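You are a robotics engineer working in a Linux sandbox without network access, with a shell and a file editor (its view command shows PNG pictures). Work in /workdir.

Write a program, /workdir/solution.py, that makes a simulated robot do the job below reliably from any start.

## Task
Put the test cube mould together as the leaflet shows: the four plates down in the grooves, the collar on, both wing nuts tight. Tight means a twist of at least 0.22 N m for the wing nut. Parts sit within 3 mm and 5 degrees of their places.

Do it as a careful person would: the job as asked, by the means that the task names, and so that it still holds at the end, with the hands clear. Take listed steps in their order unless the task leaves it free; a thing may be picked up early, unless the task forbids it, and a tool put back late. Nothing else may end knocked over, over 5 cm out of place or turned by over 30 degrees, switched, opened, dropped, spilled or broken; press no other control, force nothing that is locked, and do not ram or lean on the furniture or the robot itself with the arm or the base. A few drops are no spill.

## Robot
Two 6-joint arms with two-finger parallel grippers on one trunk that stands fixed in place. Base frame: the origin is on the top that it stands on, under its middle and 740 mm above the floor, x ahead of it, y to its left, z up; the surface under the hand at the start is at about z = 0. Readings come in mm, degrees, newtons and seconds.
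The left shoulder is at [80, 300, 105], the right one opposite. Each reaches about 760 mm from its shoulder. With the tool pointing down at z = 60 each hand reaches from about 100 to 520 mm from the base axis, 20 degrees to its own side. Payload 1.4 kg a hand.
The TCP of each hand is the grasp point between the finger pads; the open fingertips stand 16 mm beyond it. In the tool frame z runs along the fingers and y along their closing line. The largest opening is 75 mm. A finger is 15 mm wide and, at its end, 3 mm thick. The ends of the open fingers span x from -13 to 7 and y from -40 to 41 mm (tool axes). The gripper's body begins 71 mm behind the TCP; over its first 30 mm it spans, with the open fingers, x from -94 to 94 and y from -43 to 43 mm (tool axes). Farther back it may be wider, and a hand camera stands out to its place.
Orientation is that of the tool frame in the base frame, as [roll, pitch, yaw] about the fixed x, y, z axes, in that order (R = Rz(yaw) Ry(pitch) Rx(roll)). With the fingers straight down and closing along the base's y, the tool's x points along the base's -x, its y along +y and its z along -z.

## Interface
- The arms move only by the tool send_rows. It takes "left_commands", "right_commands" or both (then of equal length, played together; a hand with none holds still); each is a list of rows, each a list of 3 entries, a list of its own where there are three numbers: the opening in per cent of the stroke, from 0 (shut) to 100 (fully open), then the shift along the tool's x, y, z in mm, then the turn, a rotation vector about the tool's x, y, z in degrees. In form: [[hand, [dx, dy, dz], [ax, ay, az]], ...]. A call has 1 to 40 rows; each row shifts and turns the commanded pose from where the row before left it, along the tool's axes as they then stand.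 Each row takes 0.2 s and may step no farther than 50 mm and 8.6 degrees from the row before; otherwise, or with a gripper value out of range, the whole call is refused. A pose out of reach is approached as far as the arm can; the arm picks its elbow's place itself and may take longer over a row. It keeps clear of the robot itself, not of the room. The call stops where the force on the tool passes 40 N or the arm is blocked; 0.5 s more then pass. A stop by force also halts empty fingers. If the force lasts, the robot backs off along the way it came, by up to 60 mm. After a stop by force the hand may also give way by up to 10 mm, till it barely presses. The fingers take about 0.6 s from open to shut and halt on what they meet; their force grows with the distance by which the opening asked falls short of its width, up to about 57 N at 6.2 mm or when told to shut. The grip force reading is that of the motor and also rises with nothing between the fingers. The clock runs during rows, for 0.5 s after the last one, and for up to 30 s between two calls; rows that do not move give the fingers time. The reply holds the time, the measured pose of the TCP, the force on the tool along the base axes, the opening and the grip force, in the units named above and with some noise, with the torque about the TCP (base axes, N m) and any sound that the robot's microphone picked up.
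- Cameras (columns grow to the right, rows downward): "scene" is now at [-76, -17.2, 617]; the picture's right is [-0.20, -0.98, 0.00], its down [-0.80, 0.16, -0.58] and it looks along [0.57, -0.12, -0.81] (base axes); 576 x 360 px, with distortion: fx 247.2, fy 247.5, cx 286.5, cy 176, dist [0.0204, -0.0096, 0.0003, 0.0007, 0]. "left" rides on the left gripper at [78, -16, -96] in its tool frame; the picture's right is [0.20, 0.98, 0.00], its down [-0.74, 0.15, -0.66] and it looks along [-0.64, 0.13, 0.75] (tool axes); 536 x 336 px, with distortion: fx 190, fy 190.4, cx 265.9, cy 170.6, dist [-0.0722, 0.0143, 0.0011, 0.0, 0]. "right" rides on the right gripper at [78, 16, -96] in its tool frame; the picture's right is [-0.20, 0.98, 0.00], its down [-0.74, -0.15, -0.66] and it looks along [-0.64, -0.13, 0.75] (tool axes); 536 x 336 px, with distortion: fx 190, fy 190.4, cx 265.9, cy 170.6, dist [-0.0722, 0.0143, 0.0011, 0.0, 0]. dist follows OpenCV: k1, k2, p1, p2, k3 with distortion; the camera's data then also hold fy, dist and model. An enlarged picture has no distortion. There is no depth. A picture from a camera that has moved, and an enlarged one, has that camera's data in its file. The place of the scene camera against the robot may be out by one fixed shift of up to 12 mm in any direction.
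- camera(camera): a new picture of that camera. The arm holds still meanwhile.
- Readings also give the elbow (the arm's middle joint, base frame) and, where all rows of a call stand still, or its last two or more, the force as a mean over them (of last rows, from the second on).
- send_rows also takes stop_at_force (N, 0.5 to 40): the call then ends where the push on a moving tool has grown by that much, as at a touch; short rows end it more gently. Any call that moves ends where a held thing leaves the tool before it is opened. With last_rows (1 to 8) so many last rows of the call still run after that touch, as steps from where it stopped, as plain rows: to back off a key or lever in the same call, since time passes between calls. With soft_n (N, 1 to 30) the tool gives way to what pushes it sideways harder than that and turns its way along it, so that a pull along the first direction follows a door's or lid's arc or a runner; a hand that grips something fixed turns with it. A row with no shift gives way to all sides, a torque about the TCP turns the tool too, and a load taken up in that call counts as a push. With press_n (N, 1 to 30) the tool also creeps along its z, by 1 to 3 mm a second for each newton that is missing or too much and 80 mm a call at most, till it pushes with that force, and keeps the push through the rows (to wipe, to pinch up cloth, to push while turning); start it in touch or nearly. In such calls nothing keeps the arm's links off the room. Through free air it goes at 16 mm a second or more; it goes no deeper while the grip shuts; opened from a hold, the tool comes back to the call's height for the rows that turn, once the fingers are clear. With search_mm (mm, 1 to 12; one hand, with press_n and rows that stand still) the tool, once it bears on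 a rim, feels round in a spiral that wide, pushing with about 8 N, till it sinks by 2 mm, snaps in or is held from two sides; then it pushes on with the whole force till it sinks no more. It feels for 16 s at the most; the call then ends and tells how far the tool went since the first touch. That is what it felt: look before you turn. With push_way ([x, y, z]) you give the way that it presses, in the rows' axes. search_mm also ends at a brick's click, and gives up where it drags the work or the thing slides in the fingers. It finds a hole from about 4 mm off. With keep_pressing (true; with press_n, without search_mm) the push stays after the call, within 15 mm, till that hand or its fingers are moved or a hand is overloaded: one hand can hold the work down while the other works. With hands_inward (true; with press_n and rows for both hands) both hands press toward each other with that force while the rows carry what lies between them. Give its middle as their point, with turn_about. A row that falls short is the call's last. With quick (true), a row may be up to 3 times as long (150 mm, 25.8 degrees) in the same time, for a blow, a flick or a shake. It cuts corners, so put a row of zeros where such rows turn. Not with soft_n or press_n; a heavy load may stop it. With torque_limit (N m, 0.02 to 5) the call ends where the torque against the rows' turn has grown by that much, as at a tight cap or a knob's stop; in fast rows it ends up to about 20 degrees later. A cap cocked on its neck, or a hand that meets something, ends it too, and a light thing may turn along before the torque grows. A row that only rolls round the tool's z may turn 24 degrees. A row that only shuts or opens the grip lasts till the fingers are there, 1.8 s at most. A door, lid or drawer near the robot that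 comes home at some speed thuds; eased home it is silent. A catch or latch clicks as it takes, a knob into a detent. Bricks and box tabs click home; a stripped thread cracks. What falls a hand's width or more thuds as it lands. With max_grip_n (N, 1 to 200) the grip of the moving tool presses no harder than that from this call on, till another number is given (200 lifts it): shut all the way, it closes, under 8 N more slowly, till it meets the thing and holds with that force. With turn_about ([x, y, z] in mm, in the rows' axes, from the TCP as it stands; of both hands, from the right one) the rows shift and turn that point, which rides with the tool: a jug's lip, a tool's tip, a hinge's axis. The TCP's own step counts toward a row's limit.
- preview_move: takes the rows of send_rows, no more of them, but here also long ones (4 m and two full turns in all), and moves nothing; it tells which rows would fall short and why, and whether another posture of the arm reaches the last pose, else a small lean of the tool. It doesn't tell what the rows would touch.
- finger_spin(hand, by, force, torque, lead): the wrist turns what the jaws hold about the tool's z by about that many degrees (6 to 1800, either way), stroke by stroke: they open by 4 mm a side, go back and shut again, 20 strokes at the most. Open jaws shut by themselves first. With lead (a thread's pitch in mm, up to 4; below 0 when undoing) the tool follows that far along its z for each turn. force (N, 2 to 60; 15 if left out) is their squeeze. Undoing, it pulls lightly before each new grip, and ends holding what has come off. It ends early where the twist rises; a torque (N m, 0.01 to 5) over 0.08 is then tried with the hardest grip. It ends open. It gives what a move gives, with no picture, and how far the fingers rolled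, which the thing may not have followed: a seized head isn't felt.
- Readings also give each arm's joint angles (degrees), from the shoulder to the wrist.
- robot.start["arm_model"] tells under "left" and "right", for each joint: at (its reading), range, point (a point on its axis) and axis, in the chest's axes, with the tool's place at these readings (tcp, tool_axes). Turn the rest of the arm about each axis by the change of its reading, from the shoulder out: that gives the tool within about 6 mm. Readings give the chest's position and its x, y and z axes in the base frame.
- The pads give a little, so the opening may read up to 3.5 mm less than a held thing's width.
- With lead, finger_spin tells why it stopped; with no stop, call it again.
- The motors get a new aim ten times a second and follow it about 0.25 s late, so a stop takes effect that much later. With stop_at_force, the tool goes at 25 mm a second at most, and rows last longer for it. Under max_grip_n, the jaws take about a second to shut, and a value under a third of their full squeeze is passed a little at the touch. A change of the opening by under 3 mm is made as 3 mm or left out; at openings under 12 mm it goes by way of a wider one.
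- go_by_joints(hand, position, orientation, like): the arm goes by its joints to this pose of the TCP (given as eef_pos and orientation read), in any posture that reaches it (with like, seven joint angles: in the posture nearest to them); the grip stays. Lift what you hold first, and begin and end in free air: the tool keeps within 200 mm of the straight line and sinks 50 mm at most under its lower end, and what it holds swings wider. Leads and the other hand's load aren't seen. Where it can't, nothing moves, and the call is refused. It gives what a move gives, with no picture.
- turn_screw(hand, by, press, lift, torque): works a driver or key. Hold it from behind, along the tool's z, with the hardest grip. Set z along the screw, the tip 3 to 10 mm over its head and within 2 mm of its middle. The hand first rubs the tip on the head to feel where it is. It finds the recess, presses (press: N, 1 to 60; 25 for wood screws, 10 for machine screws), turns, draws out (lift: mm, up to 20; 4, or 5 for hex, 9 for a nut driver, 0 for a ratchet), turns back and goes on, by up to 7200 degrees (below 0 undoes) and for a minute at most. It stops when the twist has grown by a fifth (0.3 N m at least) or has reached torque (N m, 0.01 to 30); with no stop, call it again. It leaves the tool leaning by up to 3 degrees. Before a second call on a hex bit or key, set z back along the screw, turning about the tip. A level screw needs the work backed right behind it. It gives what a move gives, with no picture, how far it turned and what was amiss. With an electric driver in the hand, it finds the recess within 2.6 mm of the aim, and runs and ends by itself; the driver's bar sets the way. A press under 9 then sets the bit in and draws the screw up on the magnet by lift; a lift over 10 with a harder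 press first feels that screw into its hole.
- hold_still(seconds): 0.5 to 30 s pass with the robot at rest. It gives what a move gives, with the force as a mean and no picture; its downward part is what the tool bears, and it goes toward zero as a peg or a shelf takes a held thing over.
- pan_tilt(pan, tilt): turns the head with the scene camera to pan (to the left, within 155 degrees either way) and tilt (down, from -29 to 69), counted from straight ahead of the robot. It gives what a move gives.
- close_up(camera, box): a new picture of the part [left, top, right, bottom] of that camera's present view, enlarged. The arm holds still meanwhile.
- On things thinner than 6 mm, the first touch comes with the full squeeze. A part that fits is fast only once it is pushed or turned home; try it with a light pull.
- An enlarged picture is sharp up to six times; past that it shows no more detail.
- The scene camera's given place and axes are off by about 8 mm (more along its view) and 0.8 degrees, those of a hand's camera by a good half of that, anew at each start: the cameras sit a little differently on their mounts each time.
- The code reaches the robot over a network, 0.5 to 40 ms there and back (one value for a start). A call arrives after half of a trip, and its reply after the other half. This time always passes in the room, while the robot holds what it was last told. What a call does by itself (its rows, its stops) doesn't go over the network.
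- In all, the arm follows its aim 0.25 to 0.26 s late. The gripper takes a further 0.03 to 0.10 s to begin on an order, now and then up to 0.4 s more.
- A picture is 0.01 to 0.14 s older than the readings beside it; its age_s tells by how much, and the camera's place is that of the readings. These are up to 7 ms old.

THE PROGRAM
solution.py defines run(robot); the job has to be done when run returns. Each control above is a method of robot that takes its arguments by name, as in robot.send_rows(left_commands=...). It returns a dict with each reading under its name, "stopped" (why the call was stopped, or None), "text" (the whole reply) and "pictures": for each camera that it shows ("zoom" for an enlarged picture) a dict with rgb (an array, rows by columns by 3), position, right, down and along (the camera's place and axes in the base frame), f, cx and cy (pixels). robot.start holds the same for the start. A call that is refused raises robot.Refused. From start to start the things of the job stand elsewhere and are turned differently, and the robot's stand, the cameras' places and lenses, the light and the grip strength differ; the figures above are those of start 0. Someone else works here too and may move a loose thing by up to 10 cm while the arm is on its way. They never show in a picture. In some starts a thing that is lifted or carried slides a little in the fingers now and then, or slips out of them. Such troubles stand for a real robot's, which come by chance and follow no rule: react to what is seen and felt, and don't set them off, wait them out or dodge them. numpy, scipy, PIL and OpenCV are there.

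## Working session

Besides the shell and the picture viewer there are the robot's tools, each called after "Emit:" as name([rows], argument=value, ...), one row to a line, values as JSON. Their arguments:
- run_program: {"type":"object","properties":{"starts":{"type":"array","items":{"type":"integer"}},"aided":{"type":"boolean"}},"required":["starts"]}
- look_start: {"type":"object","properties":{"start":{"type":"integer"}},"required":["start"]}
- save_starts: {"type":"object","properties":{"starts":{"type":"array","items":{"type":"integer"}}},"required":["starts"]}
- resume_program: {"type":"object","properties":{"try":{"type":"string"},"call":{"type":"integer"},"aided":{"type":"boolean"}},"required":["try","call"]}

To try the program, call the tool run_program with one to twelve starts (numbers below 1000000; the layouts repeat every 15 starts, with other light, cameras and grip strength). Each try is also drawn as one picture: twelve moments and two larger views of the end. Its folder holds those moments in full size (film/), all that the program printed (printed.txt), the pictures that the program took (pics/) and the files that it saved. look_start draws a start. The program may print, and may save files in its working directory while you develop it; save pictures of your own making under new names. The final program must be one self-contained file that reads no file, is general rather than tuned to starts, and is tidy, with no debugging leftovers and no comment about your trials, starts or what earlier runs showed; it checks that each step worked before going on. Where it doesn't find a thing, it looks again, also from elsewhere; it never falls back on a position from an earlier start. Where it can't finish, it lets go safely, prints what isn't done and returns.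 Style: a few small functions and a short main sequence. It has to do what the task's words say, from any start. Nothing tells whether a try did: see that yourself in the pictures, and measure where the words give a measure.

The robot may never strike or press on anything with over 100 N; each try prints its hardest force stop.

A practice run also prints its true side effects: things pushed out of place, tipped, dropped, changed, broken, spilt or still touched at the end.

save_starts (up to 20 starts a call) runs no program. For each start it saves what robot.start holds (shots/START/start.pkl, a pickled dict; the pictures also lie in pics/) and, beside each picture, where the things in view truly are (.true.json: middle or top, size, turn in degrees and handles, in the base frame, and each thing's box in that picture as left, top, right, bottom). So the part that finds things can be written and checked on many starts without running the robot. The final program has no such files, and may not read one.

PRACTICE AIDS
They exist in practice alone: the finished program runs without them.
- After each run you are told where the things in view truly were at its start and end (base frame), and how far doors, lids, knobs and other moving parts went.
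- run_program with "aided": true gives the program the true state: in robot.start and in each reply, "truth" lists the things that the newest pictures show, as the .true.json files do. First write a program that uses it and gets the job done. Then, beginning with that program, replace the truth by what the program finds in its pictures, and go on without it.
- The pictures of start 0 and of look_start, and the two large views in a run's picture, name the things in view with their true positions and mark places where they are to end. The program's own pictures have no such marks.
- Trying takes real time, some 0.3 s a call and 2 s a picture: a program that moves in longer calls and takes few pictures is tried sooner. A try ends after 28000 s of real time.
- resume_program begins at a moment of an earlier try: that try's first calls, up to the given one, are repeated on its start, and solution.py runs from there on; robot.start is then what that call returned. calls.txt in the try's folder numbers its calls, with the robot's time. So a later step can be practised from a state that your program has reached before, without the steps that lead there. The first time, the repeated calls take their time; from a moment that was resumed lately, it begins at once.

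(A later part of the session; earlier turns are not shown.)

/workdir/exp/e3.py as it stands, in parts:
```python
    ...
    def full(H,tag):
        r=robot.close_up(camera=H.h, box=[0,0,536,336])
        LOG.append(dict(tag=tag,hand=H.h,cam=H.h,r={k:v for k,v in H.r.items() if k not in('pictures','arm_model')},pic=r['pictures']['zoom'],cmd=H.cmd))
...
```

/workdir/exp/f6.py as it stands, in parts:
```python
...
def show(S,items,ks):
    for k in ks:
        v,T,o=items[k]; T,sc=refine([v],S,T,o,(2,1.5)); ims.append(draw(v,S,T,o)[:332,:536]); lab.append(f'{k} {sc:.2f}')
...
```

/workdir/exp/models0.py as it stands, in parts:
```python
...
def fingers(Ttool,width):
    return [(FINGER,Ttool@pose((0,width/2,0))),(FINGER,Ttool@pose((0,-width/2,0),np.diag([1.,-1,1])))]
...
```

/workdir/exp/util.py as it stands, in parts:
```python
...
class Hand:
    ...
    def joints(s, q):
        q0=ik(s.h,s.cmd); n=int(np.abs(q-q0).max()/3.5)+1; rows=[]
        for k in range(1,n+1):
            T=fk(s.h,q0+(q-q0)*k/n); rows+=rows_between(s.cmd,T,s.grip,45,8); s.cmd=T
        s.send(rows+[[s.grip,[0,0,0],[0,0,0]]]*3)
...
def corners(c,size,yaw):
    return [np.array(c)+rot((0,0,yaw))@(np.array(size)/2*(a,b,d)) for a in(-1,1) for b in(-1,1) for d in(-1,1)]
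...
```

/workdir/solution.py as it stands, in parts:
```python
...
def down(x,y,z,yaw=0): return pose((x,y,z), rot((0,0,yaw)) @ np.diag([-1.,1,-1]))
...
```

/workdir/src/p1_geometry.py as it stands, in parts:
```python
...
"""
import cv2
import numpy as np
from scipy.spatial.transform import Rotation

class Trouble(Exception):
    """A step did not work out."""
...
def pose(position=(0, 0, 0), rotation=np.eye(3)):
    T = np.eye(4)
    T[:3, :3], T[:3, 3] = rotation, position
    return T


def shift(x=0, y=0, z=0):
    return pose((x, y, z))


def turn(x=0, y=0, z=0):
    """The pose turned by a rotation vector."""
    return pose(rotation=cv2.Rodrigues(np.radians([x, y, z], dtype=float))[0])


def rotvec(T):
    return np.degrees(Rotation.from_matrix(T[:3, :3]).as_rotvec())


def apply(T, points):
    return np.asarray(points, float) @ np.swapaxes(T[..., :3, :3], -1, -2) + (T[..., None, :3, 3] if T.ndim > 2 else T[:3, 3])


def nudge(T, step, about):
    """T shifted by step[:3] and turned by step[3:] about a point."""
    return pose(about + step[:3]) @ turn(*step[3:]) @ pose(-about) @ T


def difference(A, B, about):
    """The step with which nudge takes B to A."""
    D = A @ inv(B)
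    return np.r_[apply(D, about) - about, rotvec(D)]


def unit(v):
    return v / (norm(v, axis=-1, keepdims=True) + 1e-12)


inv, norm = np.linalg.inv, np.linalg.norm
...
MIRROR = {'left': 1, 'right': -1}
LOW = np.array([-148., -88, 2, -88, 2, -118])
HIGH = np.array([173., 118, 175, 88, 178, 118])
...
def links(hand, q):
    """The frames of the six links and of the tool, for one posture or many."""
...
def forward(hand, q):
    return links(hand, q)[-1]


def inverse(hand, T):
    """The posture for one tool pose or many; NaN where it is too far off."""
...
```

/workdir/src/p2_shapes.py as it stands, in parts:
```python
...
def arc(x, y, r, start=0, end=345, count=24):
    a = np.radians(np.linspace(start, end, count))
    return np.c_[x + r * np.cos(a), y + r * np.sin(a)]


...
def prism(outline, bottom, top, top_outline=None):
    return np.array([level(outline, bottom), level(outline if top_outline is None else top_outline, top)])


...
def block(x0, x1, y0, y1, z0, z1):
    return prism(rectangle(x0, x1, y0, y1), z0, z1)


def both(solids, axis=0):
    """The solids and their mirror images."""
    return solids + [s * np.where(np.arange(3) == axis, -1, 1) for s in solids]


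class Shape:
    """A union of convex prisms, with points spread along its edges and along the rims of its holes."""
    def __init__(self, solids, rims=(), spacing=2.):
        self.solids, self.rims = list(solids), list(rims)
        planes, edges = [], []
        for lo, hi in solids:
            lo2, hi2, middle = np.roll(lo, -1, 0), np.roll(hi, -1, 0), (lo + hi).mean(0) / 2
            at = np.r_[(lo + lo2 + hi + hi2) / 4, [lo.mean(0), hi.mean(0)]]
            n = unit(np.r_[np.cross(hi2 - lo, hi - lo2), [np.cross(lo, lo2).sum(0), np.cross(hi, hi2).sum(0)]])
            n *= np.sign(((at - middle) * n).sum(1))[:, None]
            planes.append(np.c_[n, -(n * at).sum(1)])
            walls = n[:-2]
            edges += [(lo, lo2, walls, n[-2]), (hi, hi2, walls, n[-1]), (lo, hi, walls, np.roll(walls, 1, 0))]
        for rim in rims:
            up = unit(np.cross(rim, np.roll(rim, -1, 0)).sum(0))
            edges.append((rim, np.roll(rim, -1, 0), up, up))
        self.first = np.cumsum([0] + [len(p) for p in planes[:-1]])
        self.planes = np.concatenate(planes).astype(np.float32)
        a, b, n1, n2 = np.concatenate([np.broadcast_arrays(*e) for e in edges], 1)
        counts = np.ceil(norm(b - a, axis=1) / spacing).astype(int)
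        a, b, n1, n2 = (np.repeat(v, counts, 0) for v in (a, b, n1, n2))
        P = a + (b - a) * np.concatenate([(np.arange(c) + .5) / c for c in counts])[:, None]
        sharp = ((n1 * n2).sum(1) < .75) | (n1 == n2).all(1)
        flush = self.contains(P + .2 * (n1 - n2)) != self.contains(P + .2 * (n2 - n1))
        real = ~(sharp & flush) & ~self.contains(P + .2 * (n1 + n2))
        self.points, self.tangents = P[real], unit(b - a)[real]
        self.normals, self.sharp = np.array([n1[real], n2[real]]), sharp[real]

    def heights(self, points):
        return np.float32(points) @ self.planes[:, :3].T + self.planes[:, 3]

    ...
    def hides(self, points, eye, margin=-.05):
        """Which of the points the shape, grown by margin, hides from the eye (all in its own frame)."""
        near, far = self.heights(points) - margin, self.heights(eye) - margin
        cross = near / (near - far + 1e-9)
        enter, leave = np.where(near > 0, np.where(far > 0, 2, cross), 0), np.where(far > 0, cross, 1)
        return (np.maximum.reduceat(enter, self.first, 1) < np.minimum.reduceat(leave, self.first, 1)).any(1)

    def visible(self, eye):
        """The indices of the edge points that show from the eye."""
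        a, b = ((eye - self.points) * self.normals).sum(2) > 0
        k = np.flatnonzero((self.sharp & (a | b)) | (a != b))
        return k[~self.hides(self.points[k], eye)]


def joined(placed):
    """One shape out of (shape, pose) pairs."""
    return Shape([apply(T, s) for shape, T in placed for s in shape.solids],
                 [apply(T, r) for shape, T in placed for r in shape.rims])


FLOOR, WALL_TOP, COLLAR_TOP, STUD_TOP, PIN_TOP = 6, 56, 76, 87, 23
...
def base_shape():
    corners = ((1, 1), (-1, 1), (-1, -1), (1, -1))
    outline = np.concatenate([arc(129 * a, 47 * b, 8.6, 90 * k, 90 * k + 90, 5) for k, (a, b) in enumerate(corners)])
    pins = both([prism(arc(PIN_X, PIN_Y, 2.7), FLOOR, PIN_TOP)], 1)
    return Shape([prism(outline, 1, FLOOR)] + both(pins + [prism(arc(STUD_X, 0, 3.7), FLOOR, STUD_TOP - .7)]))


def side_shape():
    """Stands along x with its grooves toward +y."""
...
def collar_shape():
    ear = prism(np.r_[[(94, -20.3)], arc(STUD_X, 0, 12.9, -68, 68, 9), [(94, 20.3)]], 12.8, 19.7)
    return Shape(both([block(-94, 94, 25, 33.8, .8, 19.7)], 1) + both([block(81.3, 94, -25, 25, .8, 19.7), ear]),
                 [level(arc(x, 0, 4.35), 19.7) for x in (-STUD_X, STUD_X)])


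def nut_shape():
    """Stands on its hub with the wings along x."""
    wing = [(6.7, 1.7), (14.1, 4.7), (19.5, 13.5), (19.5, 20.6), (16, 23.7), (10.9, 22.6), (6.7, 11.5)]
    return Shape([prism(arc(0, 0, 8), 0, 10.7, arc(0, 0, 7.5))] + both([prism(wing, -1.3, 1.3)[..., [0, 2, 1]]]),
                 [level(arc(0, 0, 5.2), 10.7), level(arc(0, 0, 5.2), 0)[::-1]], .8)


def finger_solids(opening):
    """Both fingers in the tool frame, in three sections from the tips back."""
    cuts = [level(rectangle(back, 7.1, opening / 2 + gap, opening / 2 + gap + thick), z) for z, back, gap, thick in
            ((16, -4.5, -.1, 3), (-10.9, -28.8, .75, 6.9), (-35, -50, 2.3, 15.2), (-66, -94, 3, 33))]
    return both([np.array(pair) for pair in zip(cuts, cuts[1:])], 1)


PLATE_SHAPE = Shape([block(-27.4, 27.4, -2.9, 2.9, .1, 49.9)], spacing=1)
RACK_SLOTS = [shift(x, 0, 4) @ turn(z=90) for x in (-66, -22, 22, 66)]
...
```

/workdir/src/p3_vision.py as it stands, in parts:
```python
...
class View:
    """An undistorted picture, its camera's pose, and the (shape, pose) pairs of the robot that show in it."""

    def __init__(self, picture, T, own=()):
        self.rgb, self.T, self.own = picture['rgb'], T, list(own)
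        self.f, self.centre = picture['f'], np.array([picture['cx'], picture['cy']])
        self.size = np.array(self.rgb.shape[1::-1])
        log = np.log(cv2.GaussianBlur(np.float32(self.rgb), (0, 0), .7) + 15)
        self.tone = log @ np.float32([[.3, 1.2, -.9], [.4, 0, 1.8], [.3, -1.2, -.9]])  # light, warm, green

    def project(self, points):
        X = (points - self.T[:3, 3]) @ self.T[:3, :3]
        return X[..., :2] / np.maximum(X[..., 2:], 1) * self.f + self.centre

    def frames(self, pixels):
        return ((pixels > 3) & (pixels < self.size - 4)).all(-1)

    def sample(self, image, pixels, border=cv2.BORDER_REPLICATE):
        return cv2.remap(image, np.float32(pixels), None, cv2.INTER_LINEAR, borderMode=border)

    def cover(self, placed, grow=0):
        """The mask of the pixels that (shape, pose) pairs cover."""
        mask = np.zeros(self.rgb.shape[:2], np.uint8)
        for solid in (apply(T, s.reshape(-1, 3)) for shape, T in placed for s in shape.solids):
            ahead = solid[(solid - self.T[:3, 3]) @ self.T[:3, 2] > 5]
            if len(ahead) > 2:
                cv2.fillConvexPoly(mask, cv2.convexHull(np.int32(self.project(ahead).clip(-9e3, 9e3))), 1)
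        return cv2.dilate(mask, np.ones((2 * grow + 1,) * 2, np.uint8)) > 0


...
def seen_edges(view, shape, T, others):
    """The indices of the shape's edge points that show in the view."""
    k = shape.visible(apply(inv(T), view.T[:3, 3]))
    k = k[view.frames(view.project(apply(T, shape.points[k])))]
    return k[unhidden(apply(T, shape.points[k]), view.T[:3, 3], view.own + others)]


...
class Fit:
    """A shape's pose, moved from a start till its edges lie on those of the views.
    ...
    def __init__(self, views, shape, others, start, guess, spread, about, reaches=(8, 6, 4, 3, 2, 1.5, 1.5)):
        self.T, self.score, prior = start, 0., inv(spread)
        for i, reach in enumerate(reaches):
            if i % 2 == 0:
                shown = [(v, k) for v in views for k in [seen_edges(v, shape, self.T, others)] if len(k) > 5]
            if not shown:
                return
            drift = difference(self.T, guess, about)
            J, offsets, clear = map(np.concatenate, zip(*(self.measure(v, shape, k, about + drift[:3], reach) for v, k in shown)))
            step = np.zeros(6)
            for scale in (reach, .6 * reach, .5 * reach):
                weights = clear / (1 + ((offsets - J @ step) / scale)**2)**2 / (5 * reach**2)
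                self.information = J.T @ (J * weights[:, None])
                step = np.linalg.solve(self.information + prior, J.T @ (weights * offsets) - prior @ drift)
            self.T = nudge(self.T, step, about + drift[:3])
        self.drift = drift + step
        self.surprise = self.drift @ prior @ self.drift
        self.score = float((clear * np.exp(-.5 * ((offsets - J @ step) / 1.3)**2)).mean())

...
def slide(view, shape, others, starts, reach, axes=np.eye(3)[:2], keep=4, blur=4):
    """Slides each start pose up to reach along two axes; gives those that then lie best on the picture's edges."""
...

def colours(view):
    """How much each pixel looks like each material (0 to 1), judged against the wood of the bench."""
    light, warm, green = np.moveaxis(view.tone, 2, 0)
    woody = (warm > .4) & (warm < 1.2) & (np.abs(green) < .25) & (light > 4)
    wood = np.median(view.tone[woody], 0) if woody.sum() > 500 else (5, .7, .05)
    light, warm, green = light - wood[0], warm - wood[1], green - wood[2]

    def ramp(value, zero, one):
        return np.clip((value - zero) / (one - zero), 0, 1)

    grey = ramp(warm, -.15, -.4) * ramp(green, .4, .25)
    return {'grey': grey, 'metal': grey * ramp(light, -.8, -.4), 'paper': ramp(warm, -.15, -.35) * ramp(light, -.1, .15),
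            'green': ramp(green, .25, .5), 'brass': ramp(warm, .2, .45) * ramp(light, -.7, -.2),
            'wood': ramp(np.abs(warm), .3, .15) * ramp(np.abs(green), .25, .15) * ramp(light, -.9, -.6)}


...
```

```bash
cd /workdir && python3 - <<'EOF'
import re
s=open('src/p3_vision.py').read()
a=s.index('def colours(view):')
s=s[:a]+'''def colours(view, wood):
    """How much each pixel looks like each material (0 to 1), judged against the tone of the wood."""
    light, warm, green = np.moveaxis(view.tone - np.float32(wood), 2, 0)

    def ramp(value, zero, one):
        return np.clip((value - zero) / (one - zero), 0, 1)

    grey = ramp(warm, -.15, -.4) * ramp(green, .4, .25)
    paper = ramp(np.abs(light - .4), .3, .15) * ramp(np.abs(warm + .37), .22, .12) * ramp(np.abs(green), .22, .14)
    return {'grey': grey, 'metal': grey * ramp(light, -.8, -.4), 'green': ramp(green, .25, .5),
            'brass': ramp(warm, .2, .45) * ramp(light, -.9, -.3),
            'paper': cv2.morphologyEx(paper, cv2.MORPH_CLOSE, np.ones((15, 15)))}


def wood_tone(view):
    """The tone of the bench top, or None where too little of it shows."""
    light, warm, green = np.moveaxis(view.tone, 2, 0)
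    woody = (warm > .33) & (warm < .9) & (np.abs(green - .1) < .15) & (light > 4.4)
    return np.median(view.tone[woody], 0) if woody.mean() > .05 else None


def grid(xs, ys, zs):
    return np.stack(np.meshgrid(xs, ys, zs), -1).reshape(-1, 3).astype(float)


class Pattern:
    """How a part in one resting pose shows: points that have its colour, and points around that have not."""

    def __init__(self, colour, inside, outside, cell, rest=np.eye(4)):
        self.colour, self.cell, self.rest = colour, cell, rest
        self.marks = ((inside, 1 / len(inside)), (outside, -1.6 / len(outside)))
        self.pad = int(norm(outside[:, :2], axis=1).max() / cell) + 2
        span = 180 if np.allclose(inside[:, :2].mean(0), 0, atol=.5) else 360
        self.yaws = np.arange(0, span, np.clip(np.degrees(1.2 / self.pad), 3, 15))

    @classmethod
    def of(cls, colour, shape, z, cell, gap, rest=np.eye(4)):
        """The pattern of the shape's outline from above, taken to lie at height z."""
        half = np.abs(apply(rest, shape.points)[:, :2]).max(0)
        points = grid(*(np.arange(-n, n + 1) * cell for n in (half + gap) // cell + 2), [z])
        below, eye = apply(inv(rest), points - (0, 0, 99)), apply(inv(rest), (0, 0, 1e5))
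        solid, near, far = (shape.hides(below, eye, margin) for margin in (0, gap, gap + cell))
        inside, outside = points[solid], points[far & ~near]
        return cls(colour, inside[::len(inside) // 100 + 1], outside[::len(outside) // 100 + 1], cell, rest)

    def spot(self, view, image, centre, reach, least=.3):
        """Where on the bench, within reach of centre, the pattern shows: (score, pose) pairs."""
        count = int(reach / self.cell) + self.pad
        ticks = np.arange(-count, count + 1) * self.cell
        ground = np.stack(np.meshgrid(ticks + centre[0], ticks + centre[1], [0]), -1)[:, :, 0]
        image = np.float32(np.where(view.blind, 0, image - .15))
        layers = [(points[points[:, 2] == z], view.sample(image * weight, view.project(ground + (0, 0, z)), cv2.BORDER_CONSTANT))
                  for points, weight in self.marks for z in np.unique(points[:, 2])]
        size = len(ticks) - 2 * self.pad
        best, best_yaw = np.full((size, size), -1, np.float32), np.zeros((size, size))
        for yaw in self.yaws:
            score = np.full((size, size), -.1, np.float32)
            for points, layer in layers:
                for u, v in np.round(apply(turn(z=yaw), points)[:, :2] / self.cell).astype(int) + self.pad:
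                    score += layer[v:v + size, u:u + size]
            best_yaw[score > best], best = yaw, np.maximum(score, best)
        peaks = np.argwhere((best > least) & (best == cv2.dilate(best, np.ones((13, 13)))))
        return [(best[v, u], pose(ground[v + self.pad, u + self.pad]) @ turn(z=best_yaw[v, u]) @ self.rest) for v, u in peaks]
'''
s=s.replace('''    def cover(self, placed, grow=0):''','''    @cached_property
    def blind(self):
        return self.cover(self.own[:1], 14) | self.cover(self.own[1:], 3)

    def cover(self, placed, grow=0):''')
s=s.replace('''the (shape, pose) pairs of the robot that show in it."""''','''the robot's (shape, pose) pairs, the camera's own hand first."""''')
open('src/p3_vision.py','w').write(s)
s=open('src/p1_geometry.py').read()
s=s.replace('''import cv2
import numpy as np
from scipy.spatial.transform''','''from functools import cached_property, lru_cache

import cv2
import numpy as np
from scipy.sparse.csgraph import dijkstra
from scipy.spatial import Delaunay
from scipy.spatial.transform''')
open('src/p1_geometry.py','w').write(s)
s=open('src/p2_shapes.py').read()
s=s.replace('''        self.normals, self.sharp = np.array([n1[real], n2[real]]), sharp[real]
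''','''        self.normals, self.sharp = np.array([n1[real], n2[real]]), sharp[real]
        self.corners = np.concatenate([s.reshape(-1, 3) for s in solids])
        self.middle = (self.corners.min(0) + self.corners.max(0)) / 2
''')
a=s.index('PLATE_SHAPE =')
s=s[:a]+'''@lru_cache(None)
def hand_shape(opening):
    return Shape(finger_solids(opening) + [block(-94, 6, -50, 50, -100, -62)], spacing=99)


PLATE_SHAPE = Shape([block(-27.4, 27.4, -2.9, 2.9, .1, 49.9)], spacing=1)
RACK_SLOTS = [shift(x, 0, 4) @ turn(z=90) for x in (-66, -22, 22, 66)]
RACK_BODY = Shape([block(-82, 82, -30, 30, 0, 15)], spacing=99)
LEAFLET_SHAPE = Shape([prism([(-96, 0), (-93, 0), (3, 265), (0, 265)], -210, 210)[..., [2, 0, 1]]], spacing=8)
UPPER_ARM = Shape([block(-40, 40, -45, 45, -60, 290)], spacing=99)
FOREARM = Shape([block(-30, 290, -45, 45, -30, 100)], spacing=99)
TRUNK = Shape([prism(arc(0, 0, 55), 0, 70), prism(arc(0, 0, 28), 60, 640, arc(-130, 0, 28))]
              + both([block(20, 100, 195, 405, 0, 5), prism(arc(60, 300, 48), 0, 140)], 1), spacing=99)


'''
open('src/p2_shapes.py','w').write(s)
EOF
cat > src/p4_things.py <<'EOF'
# ---------------------------------------------------------------- the things on the bench

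TOUCH = np.array([1.5, 0, 12])  # the point between the pads that takes hold
HALF_TURN = turn(z=180)


class Grasp:
    """A hold at a point of a part, with the tool leaning about its closing line; T is the tool in the part's frame."""

    def __init__(self, point, yaw, lean, width, room, cost=0., seats=True):
        self.T = pose(point) @ turn(z=yaw) @ turn(y=180 + lean) @ pose(-TOUCH)
        self.width, self.opening, self.cost, self.seats = width, min(width + room, 75), cost, seats


def grasps(point, yaw, leans, width, room, cost=0., seats=True):
    return [Grasp(point, yaw + flip, lean, width, room, cost + abs(lean) / 30, seats) for flip in (0, 180) for lean in leans]


class Kind:
    """What the parts of one sort have in common; count is how many have to be found."""

    def __init__(self, name, count, shape, patterns, holds=()):
        self.name, self.count, self.shape, self.patterns, self.grasps = name, count, shape, patterns, holds


def slope(xs, zs):
    return grid(xs, [0], zs) @ np.array([(1, 0, 0), (0, 1, 0), (0, 96 / 265, 1)]) - (0, 96, 0)


def make_kinds():
    leans, lying = (0, -13, 13, -26, 26, 39), shift(0, 12, 8) @ turn(x=90)
    base, side, collar, nut = base_shape(), side_shape(), collar_shape(), nut_shape()
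    rack = joined([(PLATE_SHAPE, T) for T in RACK_SLOTS])
    along, across = np.linspace(-90, 90, 25), np.linspace(-24, 24, 7)
    page = (15, 90, 170, 250)
    return (
        Kind('base', 1, base, [Pattern.of('grey', base, FLOOR, 6, 8)]),
        Kind('side', 2, side, [Pattern('metal', grid(along, [-1.5, 1.5], [50]), grid(along, [-12, 12], [50]), 3)],
             grasps((0, 0, 30), 0, leans, 9, 22)),
        Kind('rack', 1, rack, [Pattern('brass', grid([-66, -22, 22, 66], across, [36, 52]),
                                       np.r_[grid(along, [-50, 50], [44]), grid([-100, 100], across, [44])], 3)]),
        Kind('plate', 0, PLATE_SHAPE, [Pattern('brass', grid(across, [0], [10, 30, 48]), grid([-38, 38], [0], [10, 30, 48]), 3)],
             grasps((0, 0, 38), 0, leans, 6, 18)),
        Kind('collar', 1, collar, [Pattern.of('green', collar, 18, 4, 8)],
             grasps((0, 0, 8), 0, leans, 68, 7)
             + [g for y in (-29.5, 29.5) for g in grasps((0, y, 8), 0, leans, 9, 22, 2, False)]),
        Kind('nut', 2, nut, [Pattern.of('metal', nut, 8, 2.5, 5, lying), Pattern.of('metal', nut, 12, 2.5, 5)],
             grasps((0, 0, 17), 90, (0, 25, -25, 50, -52, 64, -75, 90, -90), 39, 18)),
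        Kind('leaflet', 1, LEAFLET_SHAPE, [Pattern('paper', slope(np.linspace(-195, 195, 14), page),
             np.r_[slope(np.linspace(-195, 195, 10), (-30, 290)), slope((-235, 235), page)], 10)]))


BASE, SIDE, RACK, PLATE, COLLAR, NUT, LEAFLET = KINDS = make_kinds()


class Thing:
    def __init__(self, kind, T):
        self.kind, self.shape, self.T = kind, kind.shape, T

    @property
    def middle(self):
        return apply(self.T, self.shape.middle)

    def adjust(self, step):
        self.T = nudge(self.T, step, self.middle)


def resting(across, yaw):
    """The uncertainties of the pose of a thing that rests on the bench."""
    return across, across, .3, .2, .2, yaw


class Estimate:
    """A Kalman filter over the calibrations of the arms and the poses of the things."""
    UNMODELLED = np.diag(np.square([.9, .9, .9, .25, .25, .25]))

    def __init__(self):
        self.spread, self.slots = np.zeros((0, 0)), {}

    def reset(self, member, sigmas):
        if member not in self.slots:
            self.slots[member] = len(self.spread) + np.arange(len(sigmas))
            self.spread = np.pad(self.spread, (0, len(sigmas)))
        k = self.slots[member]
        self.spread[k] = self.spread[:, k] = 0
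        self.spread[k, k] = np.square(sigmas)

    def expect(self, arm, thing):
        """How the pose in which the arm's camera sees the thing depends on the state, and its covariance."""
        H, eye = np.zeros((6, len(self.spread))), arm.eye()
        H[:, self.slots[thing]] = np.eye(6)
        for k, change in zip(self.slots[arm], .01 * np.eye(len(arm.calibration))):
            H[:, k] = difference(eye, arm.eye(change), thing.middle) / .01
        return H, H @ self.spread @ H.T + self.UNMODELLED

    def absorb(self, arm, thing, fit):
        H, S = self.expect(arm, thing)
        gain = self.spread @ H.T @ inv(S)
        self.spread -= gain @ (S - inv(inv(S) + fit.information)) @ gain.T
        for member, k in self.slots.items():
            member.adjust(gain[k] @ fit.drift)


EOF
cat > src/p5_arm.py <<'EOF'
# ---------------------------------------------------------------- one arm

def camera_pose(picture):
    return pose(picture['position'], Rotation.from_matrix(np.c_[picture['right'], picture['down'], picture['along']]).as_matrix())


class Arm:
    """An arm with its gripper and camera. Postures and poses are the true ones, unless they are called read."""
    # Offsets of the six joints, sag of shoulder and elbow, tilt of the camera, height of the stand.
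    UNCERTAINTY = (2.5, 2.5, 2.5, 2.5, 2.5, 2.5, .5, .5, .5, .5, .5, 2)
    FRICTION = np.array([.12, .25, .3, .45, .6, .65])

    def __init__(self, robot, hand):
        self.robot, self.hand, self.calibration = robot, hand, np.zeros(12)
        self.take(robot.start)
        self.lens = robot.start['pictures'][hand]
        self.mount, self.mount_error = inv(self.read_pose) @ camera_pose(self.lens), np.zeros(3)
        self.aim, self.in_step, self.opening = self.read_pose, False, 75
        self.lead, self.way = np.array([-self.FRICTION, self.FRICTION]), np.zeros(6, int)
        self.held = self.hold = None  # the thing in the fingers, and its pose in the tool frame

    def take(self, reply):
        position, orientation, self.width, torque = (
            reply[f'{self.hand}_{name}'] for name in ('eef_pos', 'orientation', 'grip_width', 'ft_torque'))
        self.read_pose = pose(position, Rotation.from_euler('xyz', orientation, degrees=True).as_matrix())
        self.twist, self.stopped = torque[2], reply.get('stopped')

    def adjust(self, step):
        self.calibration += step

    def offsets(self, q, change=0):
        c = self.calibration + change
        upper, fore = np.sin(np.radians([q[..., 1], q[..., 1] + q[..., 2] - 14]))
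        return c[:6] + np.multiply.outer(c[6] * (upper + .7 * fore), np.eye(6)[1]) + np.multiply.outer(c[7] * fore, np.eye(6)[2])

    def posture(self, change=0):
        q = inverse(self.hand, self.read_pose)
        return q + self.offsets(q, change)

    def tool(self, q=None, change=0):
        return shift(z=(self.calibration + change)[11]) @ forward(self.hand, self.posture(change) if q is None else q)

    def eye(self, change=0, q=None):
        tilt = pose(TOUCH) @ turn(*(self.calibration + change)[8:11]) @ pose(-TOUCH)
        return self.tool(q, change) @ tilt @ pose(self.mount_error) @ self.mount

    def solve(self, T):
        return inverse(self.hand, shift(z=-self.calibration[11]) @ T)

    def slack(self, q):
        """How far the postures are from the nearest joint limit or the stretched elbow; negative beyond."""
        read = q - self.offsets(q)
        return np.nan_to_num(np.minimum(np.minimum(read - LOW, HIGH - read).min(-1), (read[..., 2] - 28) / 3), nan=-99)

    def shapes(self):
        frames = links(self.hand, self.posture())
        return [(hand_shape(round(self.width)), frames[6]), (UPPER_ARM, frames[1]), (FOREARM, frames[2])]

    def send(self, aims, rest=2, **options):
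        """Sends read poses as rows, then some rows of rest. Tells whether they all ran."""
        rows = []
        for aim in list(aims) + list(aims[-1:] or [self.aim]) * rest:
            step, self.aim = inv(self.aim) @ aim, aim
            rows.append([self.opening / .75, step[:3, 3].tolist(), rotvec(step).tolist()])
        for k in range(0, len(rows), 40):
            self.take(self.robot.send_rows(**{self.hand + '_commands': rows[k:k + 40]}, **options))
            if self.stopped or {'search_mm', 'press_n'} & set(options):
                self.aim, self.in_step = self.read_pose, False
                break
        return not self.stopped

    def get_in_step(self):
        """Makes the commanded pose, which the rows count from, a known one."""
        if not self.in_step:
            self.aim, self.in_step = self.read_pose, True
            orientation = Rotation.from_matrix(self.aim[:3, :3]).as_euler('xyz', degrees=True)
            try:
                self.take(self.robot.go_by_joints(hand=self.hand, position=self.aim[:3, 3].tolist(), orientation=orientation.tolist()))
            except self.robot.Refused:
                self.in_step = False

    def follow(self, postures, **options):
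        """Goes through the postures, leading each joint by its friction."""
        last, aims = self.posture(), []
        for q in postures:
            moves = np.abs(q - last) > .04
            self.way, last = np.where(moves, q > last, self.way), np.where(moves, q, last)
            aim = q - self.offsets(q) + self.lead[self.way, np.arange(6)]
            aims.append(forward(self.hand, np.clip(aim, LOW + .2, HIGH - .2)))
        return self.send(aims, **options)

    def learn_lead(self, start, goal):
        """Takes what a move through free air fell short into the lead of the joints."""
        miss = np.clip(goal - self.posture(), -1.5, 1.5)
        self.lead[self.way, np.arange(6)] += miss
        self.lead[1 - self.way, np.arange(6)] += miss * min(np.abs(goal - start).max() / 15, 1)
        gap = np.clip(self.lead[1] - self.lead[0], self.FRICTION, 4 * self.FRICTION)
        self.lead[1 - self.way, np.arange(6)] = self.lead[self.way, np.arange(6)] + gap * (1 - 2 * self.way)

    def swing(self, corners):
        """Goes by straight joint moves from posture to posture."""
        start, postures = self.posture(), []
        for a, b in zip([start] + corners, corners):
            T = forward(self.hand, np.linspace(a, b, 11))
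            count = max(norm(np.diff(T[:, :3, 3], axis=0), axis=1).sum() / 30, np.abs(b - a).sum() / 6)
            postures += list(np.linspace(a, b, int(count) + 2)[1:]) + [b]
        if not self.follow(postures):
            raise Trouble(f'the {self.hand} arm was stopped on its way')
        self.learn_lead(start, corners[-1])

    def line(self, T, step=6, **options):
        """Moves the tool straight to a pose, by so many mm or degrees a row. Tells whether it got there unstopped."""
        start = self.tool()
        touch = apply(start, TOUCH)
        move = difference(T, start, touch)
        shares = np.linspace(0, 1, int(max(norm(move[:3]), norm(move[3:])) / step) + 2)[1:]
        postures = self.solve(np.array([nudge(start, share * move, touch) for share in shares]))
        if self.slack(postures[-1]) < -1 or np.isnan(postures).any():
            raise Trouble(f'the {self.hand} arm cannot reach that far')
        return self.follow(postures, **options)

    def settle(self, T, within=.6, tries=5):
        """Brings the tool exactly to a pose in free air."""
        for _ in range(tries):
            start = self.posture()
            miss = difference(T, self.tool(), apply(T, TOUCH))
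            if norm(miss[:3]) < within and norm(miss[3:]) < within / 2:
                break
            if not self.line(T, stop_at_force=25) if norm(miss[:3]) > 8 else not self.line(T):
                raise Trouble(f'the {self.hand} hand met something')
            self.learn_lead(start, self.solve(T))

    def grip(self, opening):
        self.opening = opening
        self.send([], 3)

    def picture(self, points=None, margin=0):
        """A picture of the points with a margin in mm around them, or of all that the camera sees."""
        size = np.array(self.lens['rgb'].shape[1::-1])
        box = np.r_[0, 0, size]
        if points is not None:
            X = apply(inv(self.eye()), points)
            rays = X[:, :2] / np.maximum(X[:, 2:], 1)
            squared = np.minimum((rays**2).sum(1, keepdims=True), 3)
            k1, k2 = self.lens['dist'][:2]
            pixels = rays * (1 + k1 * squared + k2 * squared**2) * self.lens['f'] + (self.lens['cx'], self.lens['cy'])
            pixels, per_mm = pixels.clip(0, size), self.lens['f'] / max(X[:, 2].mean(), 50)
            half = (np.ptp(pixels, axis=0) / 2 + margin * per_mm) / size
            half = np.clip(max(*half, per_mm / 6), 1 / 12, .5) * size
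            centre = np.clip((pixels.min(0) + pixels.max(0)) / 2, half, size - half)
            box = np.r_[centre - half, centre + half]
        return self.robot.close_up(camera=self.hand, box=[int(round(b)) for b in box])['pictures']['zoom']

    def view(self, own, points=None, margin=0):
        picture = self.picture(points, margin)
        self.read_pose = camera_pose(picture) @ inv(self.mount)
        return View(picture, self.eye(), own)

    def find_fingers(self):
        """Measures where the camera sits against the open fingers."""
        jaws = Shape([s for k, s in enumerate(finger_solids(self.width)) if k % 3 < 2], spacing=1)
        view = View(self.picture(apply(self.tool(), jaws.corners[jaws.corners[:, 2] > -20]), 8), self.mount)
        starts = slide(view, jaws, [], [shift(z=z) for z in (-6, 0, 6)], 14, blur=8)
        spread = np.diag(np.square([8, 8, 8, .3, .3, .3]))
        fit = max((Fit([view], jaws, [], T, np.eye(4), spread, TOUCH, (12, 10, 8, 6, 4, 3, 3)) for T in starts), key=lambda f: f.score)
        if fit.score > .2:
            self.mount_error = -fit.drift[:3]
        return fit.score > .2


EOF
cat > src/p6_space.py <<'EOF'
# ---------------------------------------------------------------- keeping clear

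def box(low, high, T=np.eye(4), radius=0):
    """An obstacle: the pose that leads into its frame, its half sizes, and the radius by which it is rounded."""
    low, high = np.array(low, float), np.array(high, float)
    return np.float32(inv(T @ pose((low + high) / 2))), np.float32((high - low) / 2), radius


def boxes_of(shape, T):
    return [box(s.min((0, 1)), s.max((0, 1)), T) for s in shape.solids]


def arm_boxes(hand, q):
    frames = links(hand, q)
    return [box((0, 0, 0), (0, 0, 264), frames[1], 50), box((0, 0, 10), (245, 0, 60), frames[2], 45),
            box((0, 0, -74), (45, 0, 0), frames[3], 40), box((-80, -35, -150), (90, 35, -5), frames[6], 25)]


def leaflet_boxes(T):
    """Its sloping front, its inside, and the wall behind it."""
    return [box((-210, -2, 0), (210, 10, 282), T @ shift(y=-96) @ turn(x=-20), 5), box((-210, -5, 0), (210, 96, 265), T, 5),
            box((-2000, 100, -100), (2000, 900, 1500), T)]


TRUNK_BOXES = [box((0, 0, 0), (0, 0, 25), radius=55), box((0, 0, 0), (0, 0, 640), turn(y=-10), 32),
               box((-130, -20, 590), (-60, 20, 640), radius=50)] + [box((20, y - 105, 0), (100, y + 105, 6)) for y in (-300, 300)]


def balls(points, radius):
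    return np.c_[points, np.full(len(points), radius)]


ARM_BALLS = {1: balls(grid([0], [0], [90, 150, 210, 264]), 50), 2: balls(grid([40, 95, 150, 200, 245], [0], [50]), 45),
             3: balls([(0, 0, -40), (45, 0, -74)], 38)}


@lru_cache(None)
def hand_balls(hand, opening):
    """Balls (x, y, z, radius) in the tool frame that stand for the gripper and its camera."""
    parts = [balls([(85, -16 * MIRROR[hand], -105)], 31), balls([(45, 0, -130), (0, 0, -135)], 24),
             balls(grid([-44], [0], [-130, -170]), 38), balls(grid([-66, -22], [-22, 22], [-98]), 28)]
    for z, back, out, radius in ((14.5, -5, 1.5, 1.6), (7, -12, 2.4, 2.2), (-2, -20, 3.3, 2.9), (-12, -29, 4.3, 3.6),
                                 (-23, -39, 7, 5.5), (-36, -54, 10, 7.5), (-58, -94, 14, 11)):
        parts.append(balls(grid(np.linspace(back + radius, 7 - radius, 3 + (z < 0)), np.array([-1, 1]) * (opening / 2 + out), [z]), radius))
    return np.concatenate(parts)


def held_balls(shape, hold):
    cells = np.unique(np.round(shape.points / 12), axis=0, return_index=True)[1]
    return balls(apply(hold, shape.points[cells]), 2)


def distance(points, obstacle):
    into, half, radius = obstacle
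    beyond = np.abs(points @ into[:3, :3].T + into[:3, 3]) - half
    return np.sqrt(np.square(np.maximum(beyond, 0)).sum(-1)) + np.minimum(beyond.max(-1), 0) - radius


def clearance(hand, q, tool_balls, obstacles, floor=0, enough=30):
    """How far the arm, in each of the postures, keeps from the obstacles, from itself and from the bench."""
    frames = links(hand, q)
    groups = [(frames[6], tool_balls)] + [(frames[j], b) for j, b in ARM_BALLS.items()]
    points, radii = np.float32(np.concatenate([apply(T, b[:, :3]) for T, b in groups], 1)), np.concatenate([b[:, 3] for _, b in groups])
    count = len(tool_balls)
    gaps = np.minimum(points[..., 2] - radii - floor * (radii < 12), enough)
    pedestal = box((0, 0, 0), (0, 0, 105), shift(60, 300 * MIRROR[hand]), 52)
    own = np.minimum(distance(points[:, :count], pedestal),
                     distance(apply(inv(frames[1]), points[:, :count]), box((0, 0, 0), (0, 0, 264), radius=50)))
    gaps[:, :count] = np.minimum(gaps[:, :count], own - radii[:count])
    centres = points[:, :count].mean(1, keepdims=True)
    sizes = (norm(points[:, :count] - centres, axis=2) + radii[:count]).max(1)
    for obstacle in obstacles:
        near = distance(centres[:, 0], obstacle) < sizes + enough
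        gaps[near, :count] = np.minimum(gaps[near, :count], distance(points[near, :count], obstacle) - radii[:count])
        gaps[:, count:] = np.minimum(gaps[:, count:], distance(points[:, count:], obstacle) - radii[count:])
    return gaps.min(1)


def raised(arm, q, height):
    """The posture with the tool higher up, leaning outward no more than it has to; None if there is none."""
    T = shift(z=height) @ arm.tool(q)
    outward = np.radians(-q[0] * MIRROR[arm.hand])
    leans = [np.r_[0, 0, 0, np.sin(outward) * a, -np.cos(outward) * a, 0] for a in range(0, 70, 3)]
    postures = arm.solve(np.array([nudge(T, lean, T[:3, 3]) for lean in leans]))
    good = np.flatnonzero(arm.slack(postures) > 1.5)
    return postures[good[0]] if len(good) else None


def route(arm, goal, gaps, margin=25):
    """Postures that lead the arm to the goal by straight joint moves; gaps gives the clearance of postures."""
    start, chance = arm.posture(), np.random.default_rng(0)
    ends = np.array([start, goal])
    lifts = [q for end in ends for height in (15, 40, 80, 140, 220) for q in [raised(arm, end, height)] if q is not None]
    around = np.array(lifts + [start, goal])
    tips, at_ends = arm.tool(ends)[:, :3, 3], gaps(ends)

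    def free(q):
        away = norm(arm.tool(q)[:, None, :3, 3] - tips, axis=2)
        return gaps(q) >= np.minimum((at_ends - 2.5 + .12 * away).min(1), margin)

    for count in (0, 150, 500):
        a, b = around[chance.integers(len(around), size=(2, count))]
        extra = a + (b - a) * chance.random((count, 1)) + chance.normal(size=(count, 6)) * chance.uniform(3, 40, (count, 1))
        nodes = np.concatenate([np.reshape(lifts, (-1, 6)), extra])
        nodes = nodes[arm.slack(nodes) > 1]
        nodes = np.concatenate([ends, nodes[free(nodes)] if len(nodes) else nodes])
        lengths = norm((nodes[:, None] - nodes) * (7, 7, 6, 4, 3, 2), axis=2) + 40
        checked = set()
        for _ in range(600):
            total, before = dijkstra(lengths, indices=1, return_predecessors=True)
            if total[0] > 1e8:
                break
            path = [0]
            while path[-1] != 1:
                path.append(before[path[-1]])
            for i, j in zip(path, path[1:]):
                if (i, j) not in checked and not free(np.linspace(nodes[i], nodes[j], int(lengths[i, j] / 10))).all():
                    lengths[i, j] = lengths[j, i] = 1e9
                    break
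                checked.add((i, j))
            else:
                return list(nodes[path[1:]])
    raise Trouble(f'the {arm.hand} arm finds no free way')


EOF
```

```text
(no output)
```

```bash
cd /workdir && cat > src/p7_bench.py <<'EOF'
# ---------------------------------------------------------------- the bench: looking and getting about

def lookout(swing, way=1):
    """A high posture in which the hand camera looks straight down."""
    return np.array([swing, -15, 85, 80, 90 - 33 * way, 103 * way], float)


PARKED = lookout(-35)
LOOKOUTS = [lookout(-27), lookout(35), lookout(27, -1), lookout(-85), lookout(-30, -1), lookout(80, -1), lookout(-140), lookout(-90, -1)]


def best_fit(views, shape, others, guesses, spread, hints=(), axes=np.eye(3)):
    """The best fit of a shape near any of the guesses; it is searched along the first two axes and about the third."""
    about = apply(guesses[0], shape.middle)
    sigmas = np.sqrt(np.r_[np.diag(axes @ spread[:3, :3] @ axes.T), axes[2] @ spread[3:, 3:] @ axes[2]])
    step = np.degrees(4 / norm(shape.corners - shape.middle, axis=1).max())
    turns = np.arange(-int(2.5 * sigmas[3] / step), int(2.5 * sigmas[3] / step) + 1) * step
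    depths = np.outer((-1, 0, 1) if sigmas[2] > 5 else (0,), unit(about - views[0].T[:3, 3]) * sigmas[2])
    fits = []
    for guess in guesses:
        starts = [nudge(T, np.r_[depth, angle * axes[2]], apply(T, shape.middle))
                  for T in hints or [guess] for depth in depths for angle in turns[::len(turns) // 16 + 1]]
        starts = slide(views[0], shape, others, starts, np.clip(3 * sigmas[:2].max(), 5, 45), axes[:2], 3)
        fits += [Fit(views, shape, others, T, guess, spread, about) for T in [guess] + starts]
    return max(fits, key=lambda fit: fit.score - .003 * fit.surprise)


class Bench:
    def __init__(self, robot):
        self.arms = [Arm(robot, hand) for hand in MIRROR]
        self.things, self.estimate, self.wood = [], Estimate(), {}
        for arm in self.arms:
            self.estimate.reset(arm, arm.UNCERTAINTY)

    def all(self, kind):
        return [thing for thing in self.things if thing.kind is kind]

    def other(self, arm):
        return self.arms[arm is self.arms[0]]

    def add(self, thing, across, yaw):
        self.things.append(thing)
        self.estimate.reset(thing, resting(across, yaw))
        return thing

    def obstacles(self, *without):
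        things = [thing for thing in self.things if thing not in without]
        return TRUNK_BOXES + [b for t in things for b in (leaflet_boxes(t.T) if t.kind is LEAFLET else boxes_of(t.shape, t.T))]

    def travel(self, arm, goal):
        """Takes the arm, with what it holds, to a posture by a free way."""
        other = self.other(arm)
        obstacles = self.obstacles() + arm_boxes(other.hand, other.posture())
        tool_balls = hand_balls(arm.hand, round(arm.width))
        if arm.held:
            tool_balls = np.r_[tool_balls, held_balls(arm.held.shape, arm.hold)]
        arm.get_in_step()
        arm.swing(route(arm, goal, lambda q: clearance(arm.hand, q, tool_balls, obstacles)))

    def park(self, arm):
        if np.abs(arm.posture() - PARKED).max() > 12:
            self.travel(arm, PARKED)

    def view(self, arm, points=None, margin=0):
        return arm.view(arm.shapes() + self.other(arm).shapes() + [(TRUNK, np.eye(4))], points, margin)

    def cover(self, arm, but):
        """What may hide a thing, other than the robot."""
        held = [(arm.held.shape, arm.tool() @ arm.hold)] if arm.held and arm.held is not but else []
        return held + [(thing.shape, thing.T) for thing in self.things if thing is not but]

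    def measure(self, arm, thing, views, hints=(), least=.45):
        """Fits a thing in the views and learns from it. Gives its pose as this arm sees it, or None."""
        about = thing.middle
        guesses = [thing.T] + [nudge(thing.T, np.array([0, 0, 0, 0, 0, 180]), about)] * (thing.kind is SIDE or not thing.sure)
        fit = best_fit(views, thing.shape, self.cover(arm, thing), guesses, self.estimate.expect(arm, thing)[1], hints)
        if fit.score < least or fit.surprise > 30:
            return None
        thing.T, thing.sure, in_camera = fit.guess, True, inv(views[0].T) @ fit.T
        self.estimate.absorb(arm, thing, fit)
        return arm.eye() @ in_camera

    def look(self, arm, thing, **options):
        spread = self.estimate.expect(arm, thing)[1]
        margin = 8 + 3 * np.sqrt(np.diag(spread)[:3].max())
        return self.measure(arm, thing, [self.view(arm, apply(thing.T, thing.shape.points), margin)], **options)

    def in_sight(self, view, arm, shape, T):
        """The share of a shape's edges that nothing hides and that lie in the picture."""
        facing = shape.visible(apply(inv(T), view.T[:3, 3]))
        return len(seen_edges(view, shape, T, [])) / max(len(facing), 1)

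    def candidates(self, arm, view, kind, centre, reach):
        """The poses in which the colours of the view suggest a thing of this kind, the likeliest first."""
        tone = wood_tone(view)
        self.wood[arm] = self.wood.get(arm, (5, .5, .1)) if tone is None else tone
        images = colours(view, self.wood[arm])
        found = [f for p in kind.patterns for f in p.spot(view, images[p.colour], centre, reach)]
        return [T for _, T in sorted(found, key=lambda f: -f[0]) if self.in_sight(view, arm, kind.shape, T) > .35]

    def is_taken(self, arm, kind, T):
        """Whether a thing at this pose would be one that is known already, or out of all reach."""
        at = apply(T, kind.shape.middle)
        for thing in self.things:
            doubt = 3 * np.sqrt(np.diag(self.estimate.expect(arm, thing)[1])[:2].max())
            if thing.kind is kind and norm(at - thing.middle) < 15 + doubt:
                return True
            if min(distance(at, b) for b in boxes_of(thing.shape, thing.T)) < 3:
                return True
        return norm((at[0] - 60, abs(at[1]) - 300)) > (900 if kind is LEAFLET else 700)

    def examine(self, arm, kind, T):
        """Takes a close look at a candidate, and keeps it if it is what it seemed."""
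        thing = self.add(Thing(kind, T, sure=False), 12, 10 if kind is NUT else 4)
        if self.measure(arm, thing, [self.view(arm, apply(T, kind.shape.corners), 25)], least=.5) is None:
            self.things.remove(thing)
            return None
        return thing

    def scan(self, arm):
        """Looks from where the arm stands for what is still missing, and at the big things that are known."""
        view = self.view(arm)
        for kind in (BASE, COLLAR, RACK, SIDE, NUT, LEAFLET):
            known = self.all(kind)
            if len(known) < kind.count:
                for T in self.candidates(arm, view, kind, view.T[:3, 3], 620)[:4]:
                    if len(self.all(kind)) < kind.count and not self.is_taken(arm, kind, T):
                        self.examine(arm, kind, T)
            elif kind in (BASE, COLLAR) and self.in_sight(view, arm, kind.shape, known[0].T) > .5:
                found = self.candidates(arm, view, kind, known[0].middle, 120)
                if found:
                    near = min((found[0], found[0] @ HALF_TURN), key=lambda T: norm(rotvec(inv(T) @ known[0].T)))
                    self.measure(arm, known[0], [self.view(arm, apply(near, kind.shape.corners), 25)], [near])

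    def missing(self):
        return [kind.name for kind in KINDS if len(self.all(kind)) < kind.count]

    def survey(self):
        """Finds all the things, from as many lookouts as that takes."""
        for arm in self.arms:
            arm.get_in_step()
            arm.swing([np.r_[arm.posture()[0], PARKED[1:4], arm.posture()[4:]], LOOKOUTS[0]])
            if not any(arm.find_fingers() for _ in range(3)):
                raise Trouble(f'the {arm.hand} camera does not make out its fingers')
            arm.grip(0)
        for count, q in enumerate(LOOKOUTS * 2):
            if count >= 2 and not self.missing():
                break
            for arm in self.arms:
                self.visit(arm, q)
        if set(self.missing()) - {LEAFLET.name}:
            raise Trouble('not found: ' + ', '.join(self.missing()))
        rack, = self.all(RACK)
        rack.shape = RACK_BODY
        for slot in RACK_SLOTS:
            self.add(Thing(PLATE, rack.T @ slot), 3, 2)

    def visit(self, arm, q):
        self.park(self.other(arm))
        if clearance(arm.hand, q[None], hand_balls(arm.hand, 0), self.obstacles(), enough=60)[0] > 40:
            self.travel(arm, q)
            self.scan(arm)


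EOF
python3 - <<'EOF'
s=open('/workdir/src/p4_things.py').read()
s=s.replace('''    def __init__(self, kind, T):
        self.kind, self.shape, self.T = kind, kind.shape, T
''','''    def __init__(self, kind, T, sure=True):
        self.kind, self.shape, self.T = kind, kind.shape, T
        self.sure = sure  # whether it is known which way round it stands
''')
open('/workdir/src/p4_things.py','w').write(s)
s=open('/workdir/src/p3_vision.py').read()
s=s.replace("self.T, self.score, prior = start, 0., inv(spread)","self.T, self.guess, self.score, self.surprise, prior = start, guess, 0., 0., inv(spread)")
open('/workdir/src/p3_vision.py','w').write(s)
EOF
cat > exp/debug.py <<'EOF'


# ---------------------------------------------------------------- DEBUG LAYER (practice only)
import time as _time, pickle as _pickle, os as _os, traceback as _tb
np.set_printoptions(precision=1, suppress=True, linewidth=200)
_LOG = open('dbg.txt', 'w'); _N = [0]; _CALLS = [0]; _T = [0.]
_os.makedirs('fits', exist_ok=True)
def dbg(*a):
    print(f'[{_CALLS[0]} t{_T[0]:.0f}]', *a, file=_LOG, flush=True)
def fmt(T):
    r = Rotation.from_matrix(T[:3, :3]).as_euler('xyz', degrees=True)
    return f'({T[0,3]:.1f},{T[1,3]:.1f},{T[2,3]:.1f}|{r[0]:.1f},{r[1]:.1f},{r[2]:.1f})'
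def draw(view, shape, T, others, im=None, colour=(255, 0, 255)):
    if im is None: im = cv2.resize(view.rgb, None, fx=2, fy=2, interpolation=cv2.INTER_CUBIC)
    for u, v in view.project(apply(T, shape.points[seen_edges(view, shape, T, others)])) * 2 + .5:
        cv2.circle(im, (int(u * 8), int(v * 8)), 6, colour, -1, cv2.LINE_AA, 3)
    return im
_best_fit = best_fit
def best_fit(views, shape, others, guesses, spread, *a, **k):
    t0 = _time.time(); fit = _best_fit(views, shape, others, guesses, spread, *a, **k); _N[0] += 1
    name = next((kind.name for kind in KINDS if kind.shape is shape), 'mould')
    dbg(f'fit#{_N[0]} {name} sc={fit.score:.2f} su={fit.surprise:.0f} {fmt(fit.T)} d={getattr(fit, "drift", None)} sig={np.sqrt(np.diag(spread))} {_time.time()-t0:.1f}s')
    for i, v in enumerate(views):
        cv2.imwrite(f'fits/{_N[0]:03d}_{i}.jpg', draw(v, shape, fit.T, others)[..., ::-1], [1, 80])
    _pickle.dump(dict(views=[dict(rgb=cv2.imencode('.png', v.rgb)[1], f=v.f, cx=v.centre[0], cy=v.centre[1], T=v.T, own=[(s.solids, T) for s, T in v.own]) for v in views],
                      shape=(shape.solids, shape.rims, name), others=[(s.solids, T) for s, T in others], guesses=guesses, spread=spread, a=a, k=k, T=fit.T), open(f'fits/{_N[0]:03d}.pkl', 'wb'))
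    return fit
def _wrap(cls, name, show):
    f = getattr(cls, name)
    def g(self, *a, **k):
        try: r = f(self, *a, **k)
        except Trouble as e:
            dbg(f'  {name} raised: {e}'); raise
        s = show(self, r, *a, **k)
        if s: dbg(s)
        return r
    setattr(cls, name, g)
_wrap(Arm, 'find_fingers', lambda s, r: f'fingers {s.hand} {r} {s.mount_error}')
_wrap(Arm, 'swing', lambda s, r, c: f'swing {s.hand} n={len(c)} to {c[-1]} miss {s.posture() - c[-1]}')
_wrap(Arm, 'settle', lambda s, r, T, *a, **k: f'settle {s.hand} {fmt(T)} miss {difference(s.tool(), T, apply(T, TOUCH))}')
_wrap(Arm, 'line', lambda s, r, T, *a, **k: f'  line {s.hand} {k or ""} miss {difference(s.tool(), T, apply(T, TOUCH))} F={np.array(_LAST[0].get(s.hand + "_ft_force"))} {s.stopped or ""}')
_wrap(Arm, 'grip', lambda s, r, o: f'grip {s.hand} {o} -> {s.width}')
_wrap(Bench, 'candidates', lambda s, r, arm, view, kind, *a: f'cand {kind.name} ' + ' '.join(fmt(T) for T in r[:4]) if r else '')
_LAST = [{}]
class _Robot:
    def __init__(self, robot): self._r, self.start, self.Refused = robot, robot.start, robot.Refused
    def __getattr__(self, name):
        def call(**k):
            _CALLS[0] += 1
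            try: r = getattr(self._r, name)(**k)
            except self.Refused as e:
                dbg('REFUSED', name, e); raise
            if 'time' in r: _T[0] = r['time']; _LAST[0] = r
            if r.get('stopped'): dbg('STOPPED', name, r['stopped'])
            extra = [l for l in r['text'].split('\n') if l and not l.startswith(('time:', 'left_', 'right_', 'chest', 'head'))]
            if name != 'close_up' and extra: dbg('   text:', name, ' | '.join(extra)[:300])
            return r
        return call
_Bench_init = Bench.__init__; _B = []
def _init(self, robot): _B.append(self); _Bench_init(self, robot)
Bench.__init__ = _init
_run = run
def run(robot):
    t0 = _time.time()
    try: _run(_Robot(robot))
    except Exception:
        dbg(_tb.format_exc()); print(_tb.format_exc()[-600:])
    for t in _B[0].things: dbg('thing', t.kind.name, t.middle, fmt(t.T))
    for a in _B[0].arms: dbg('cal', a.hand, a.calibration, 'gap', (a.lead[1] - a.lead[0]) / 2 / a.FRICTION)
    dbg(f'real {_time.time()-t0:.0f}s')
EOF
cat > build.sh <<'EOF'
#!/bin/bash
# build.sh            -> final solution; build.sh dbg [main file] -> with debug layer
cd /workdir
if [ "$1" = dbg ]; then cat src/p[1-9]_*.py $2 exp/debug.py > solution.py; else cat src/p[1-9]_*.py > solution.py; fi
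python3 -c "import ast;ast.parse(open('/workdir/solution.py').read())" && wc -l solution.py
EOF
chmod +x build.sh
cat > exp/m1.py <<'EOF'
def run(robot):
    bench = Bench(robot)
    bench.survey()
EOF
./build.sh dbg exp/m1.py && cd tmp && time python3 -c "exec(open('/workdir/solution.py').read())"
```

```text
1085 solution.py
real	0m0.724s
user	0m0.662s
sys	0m0.124s
```

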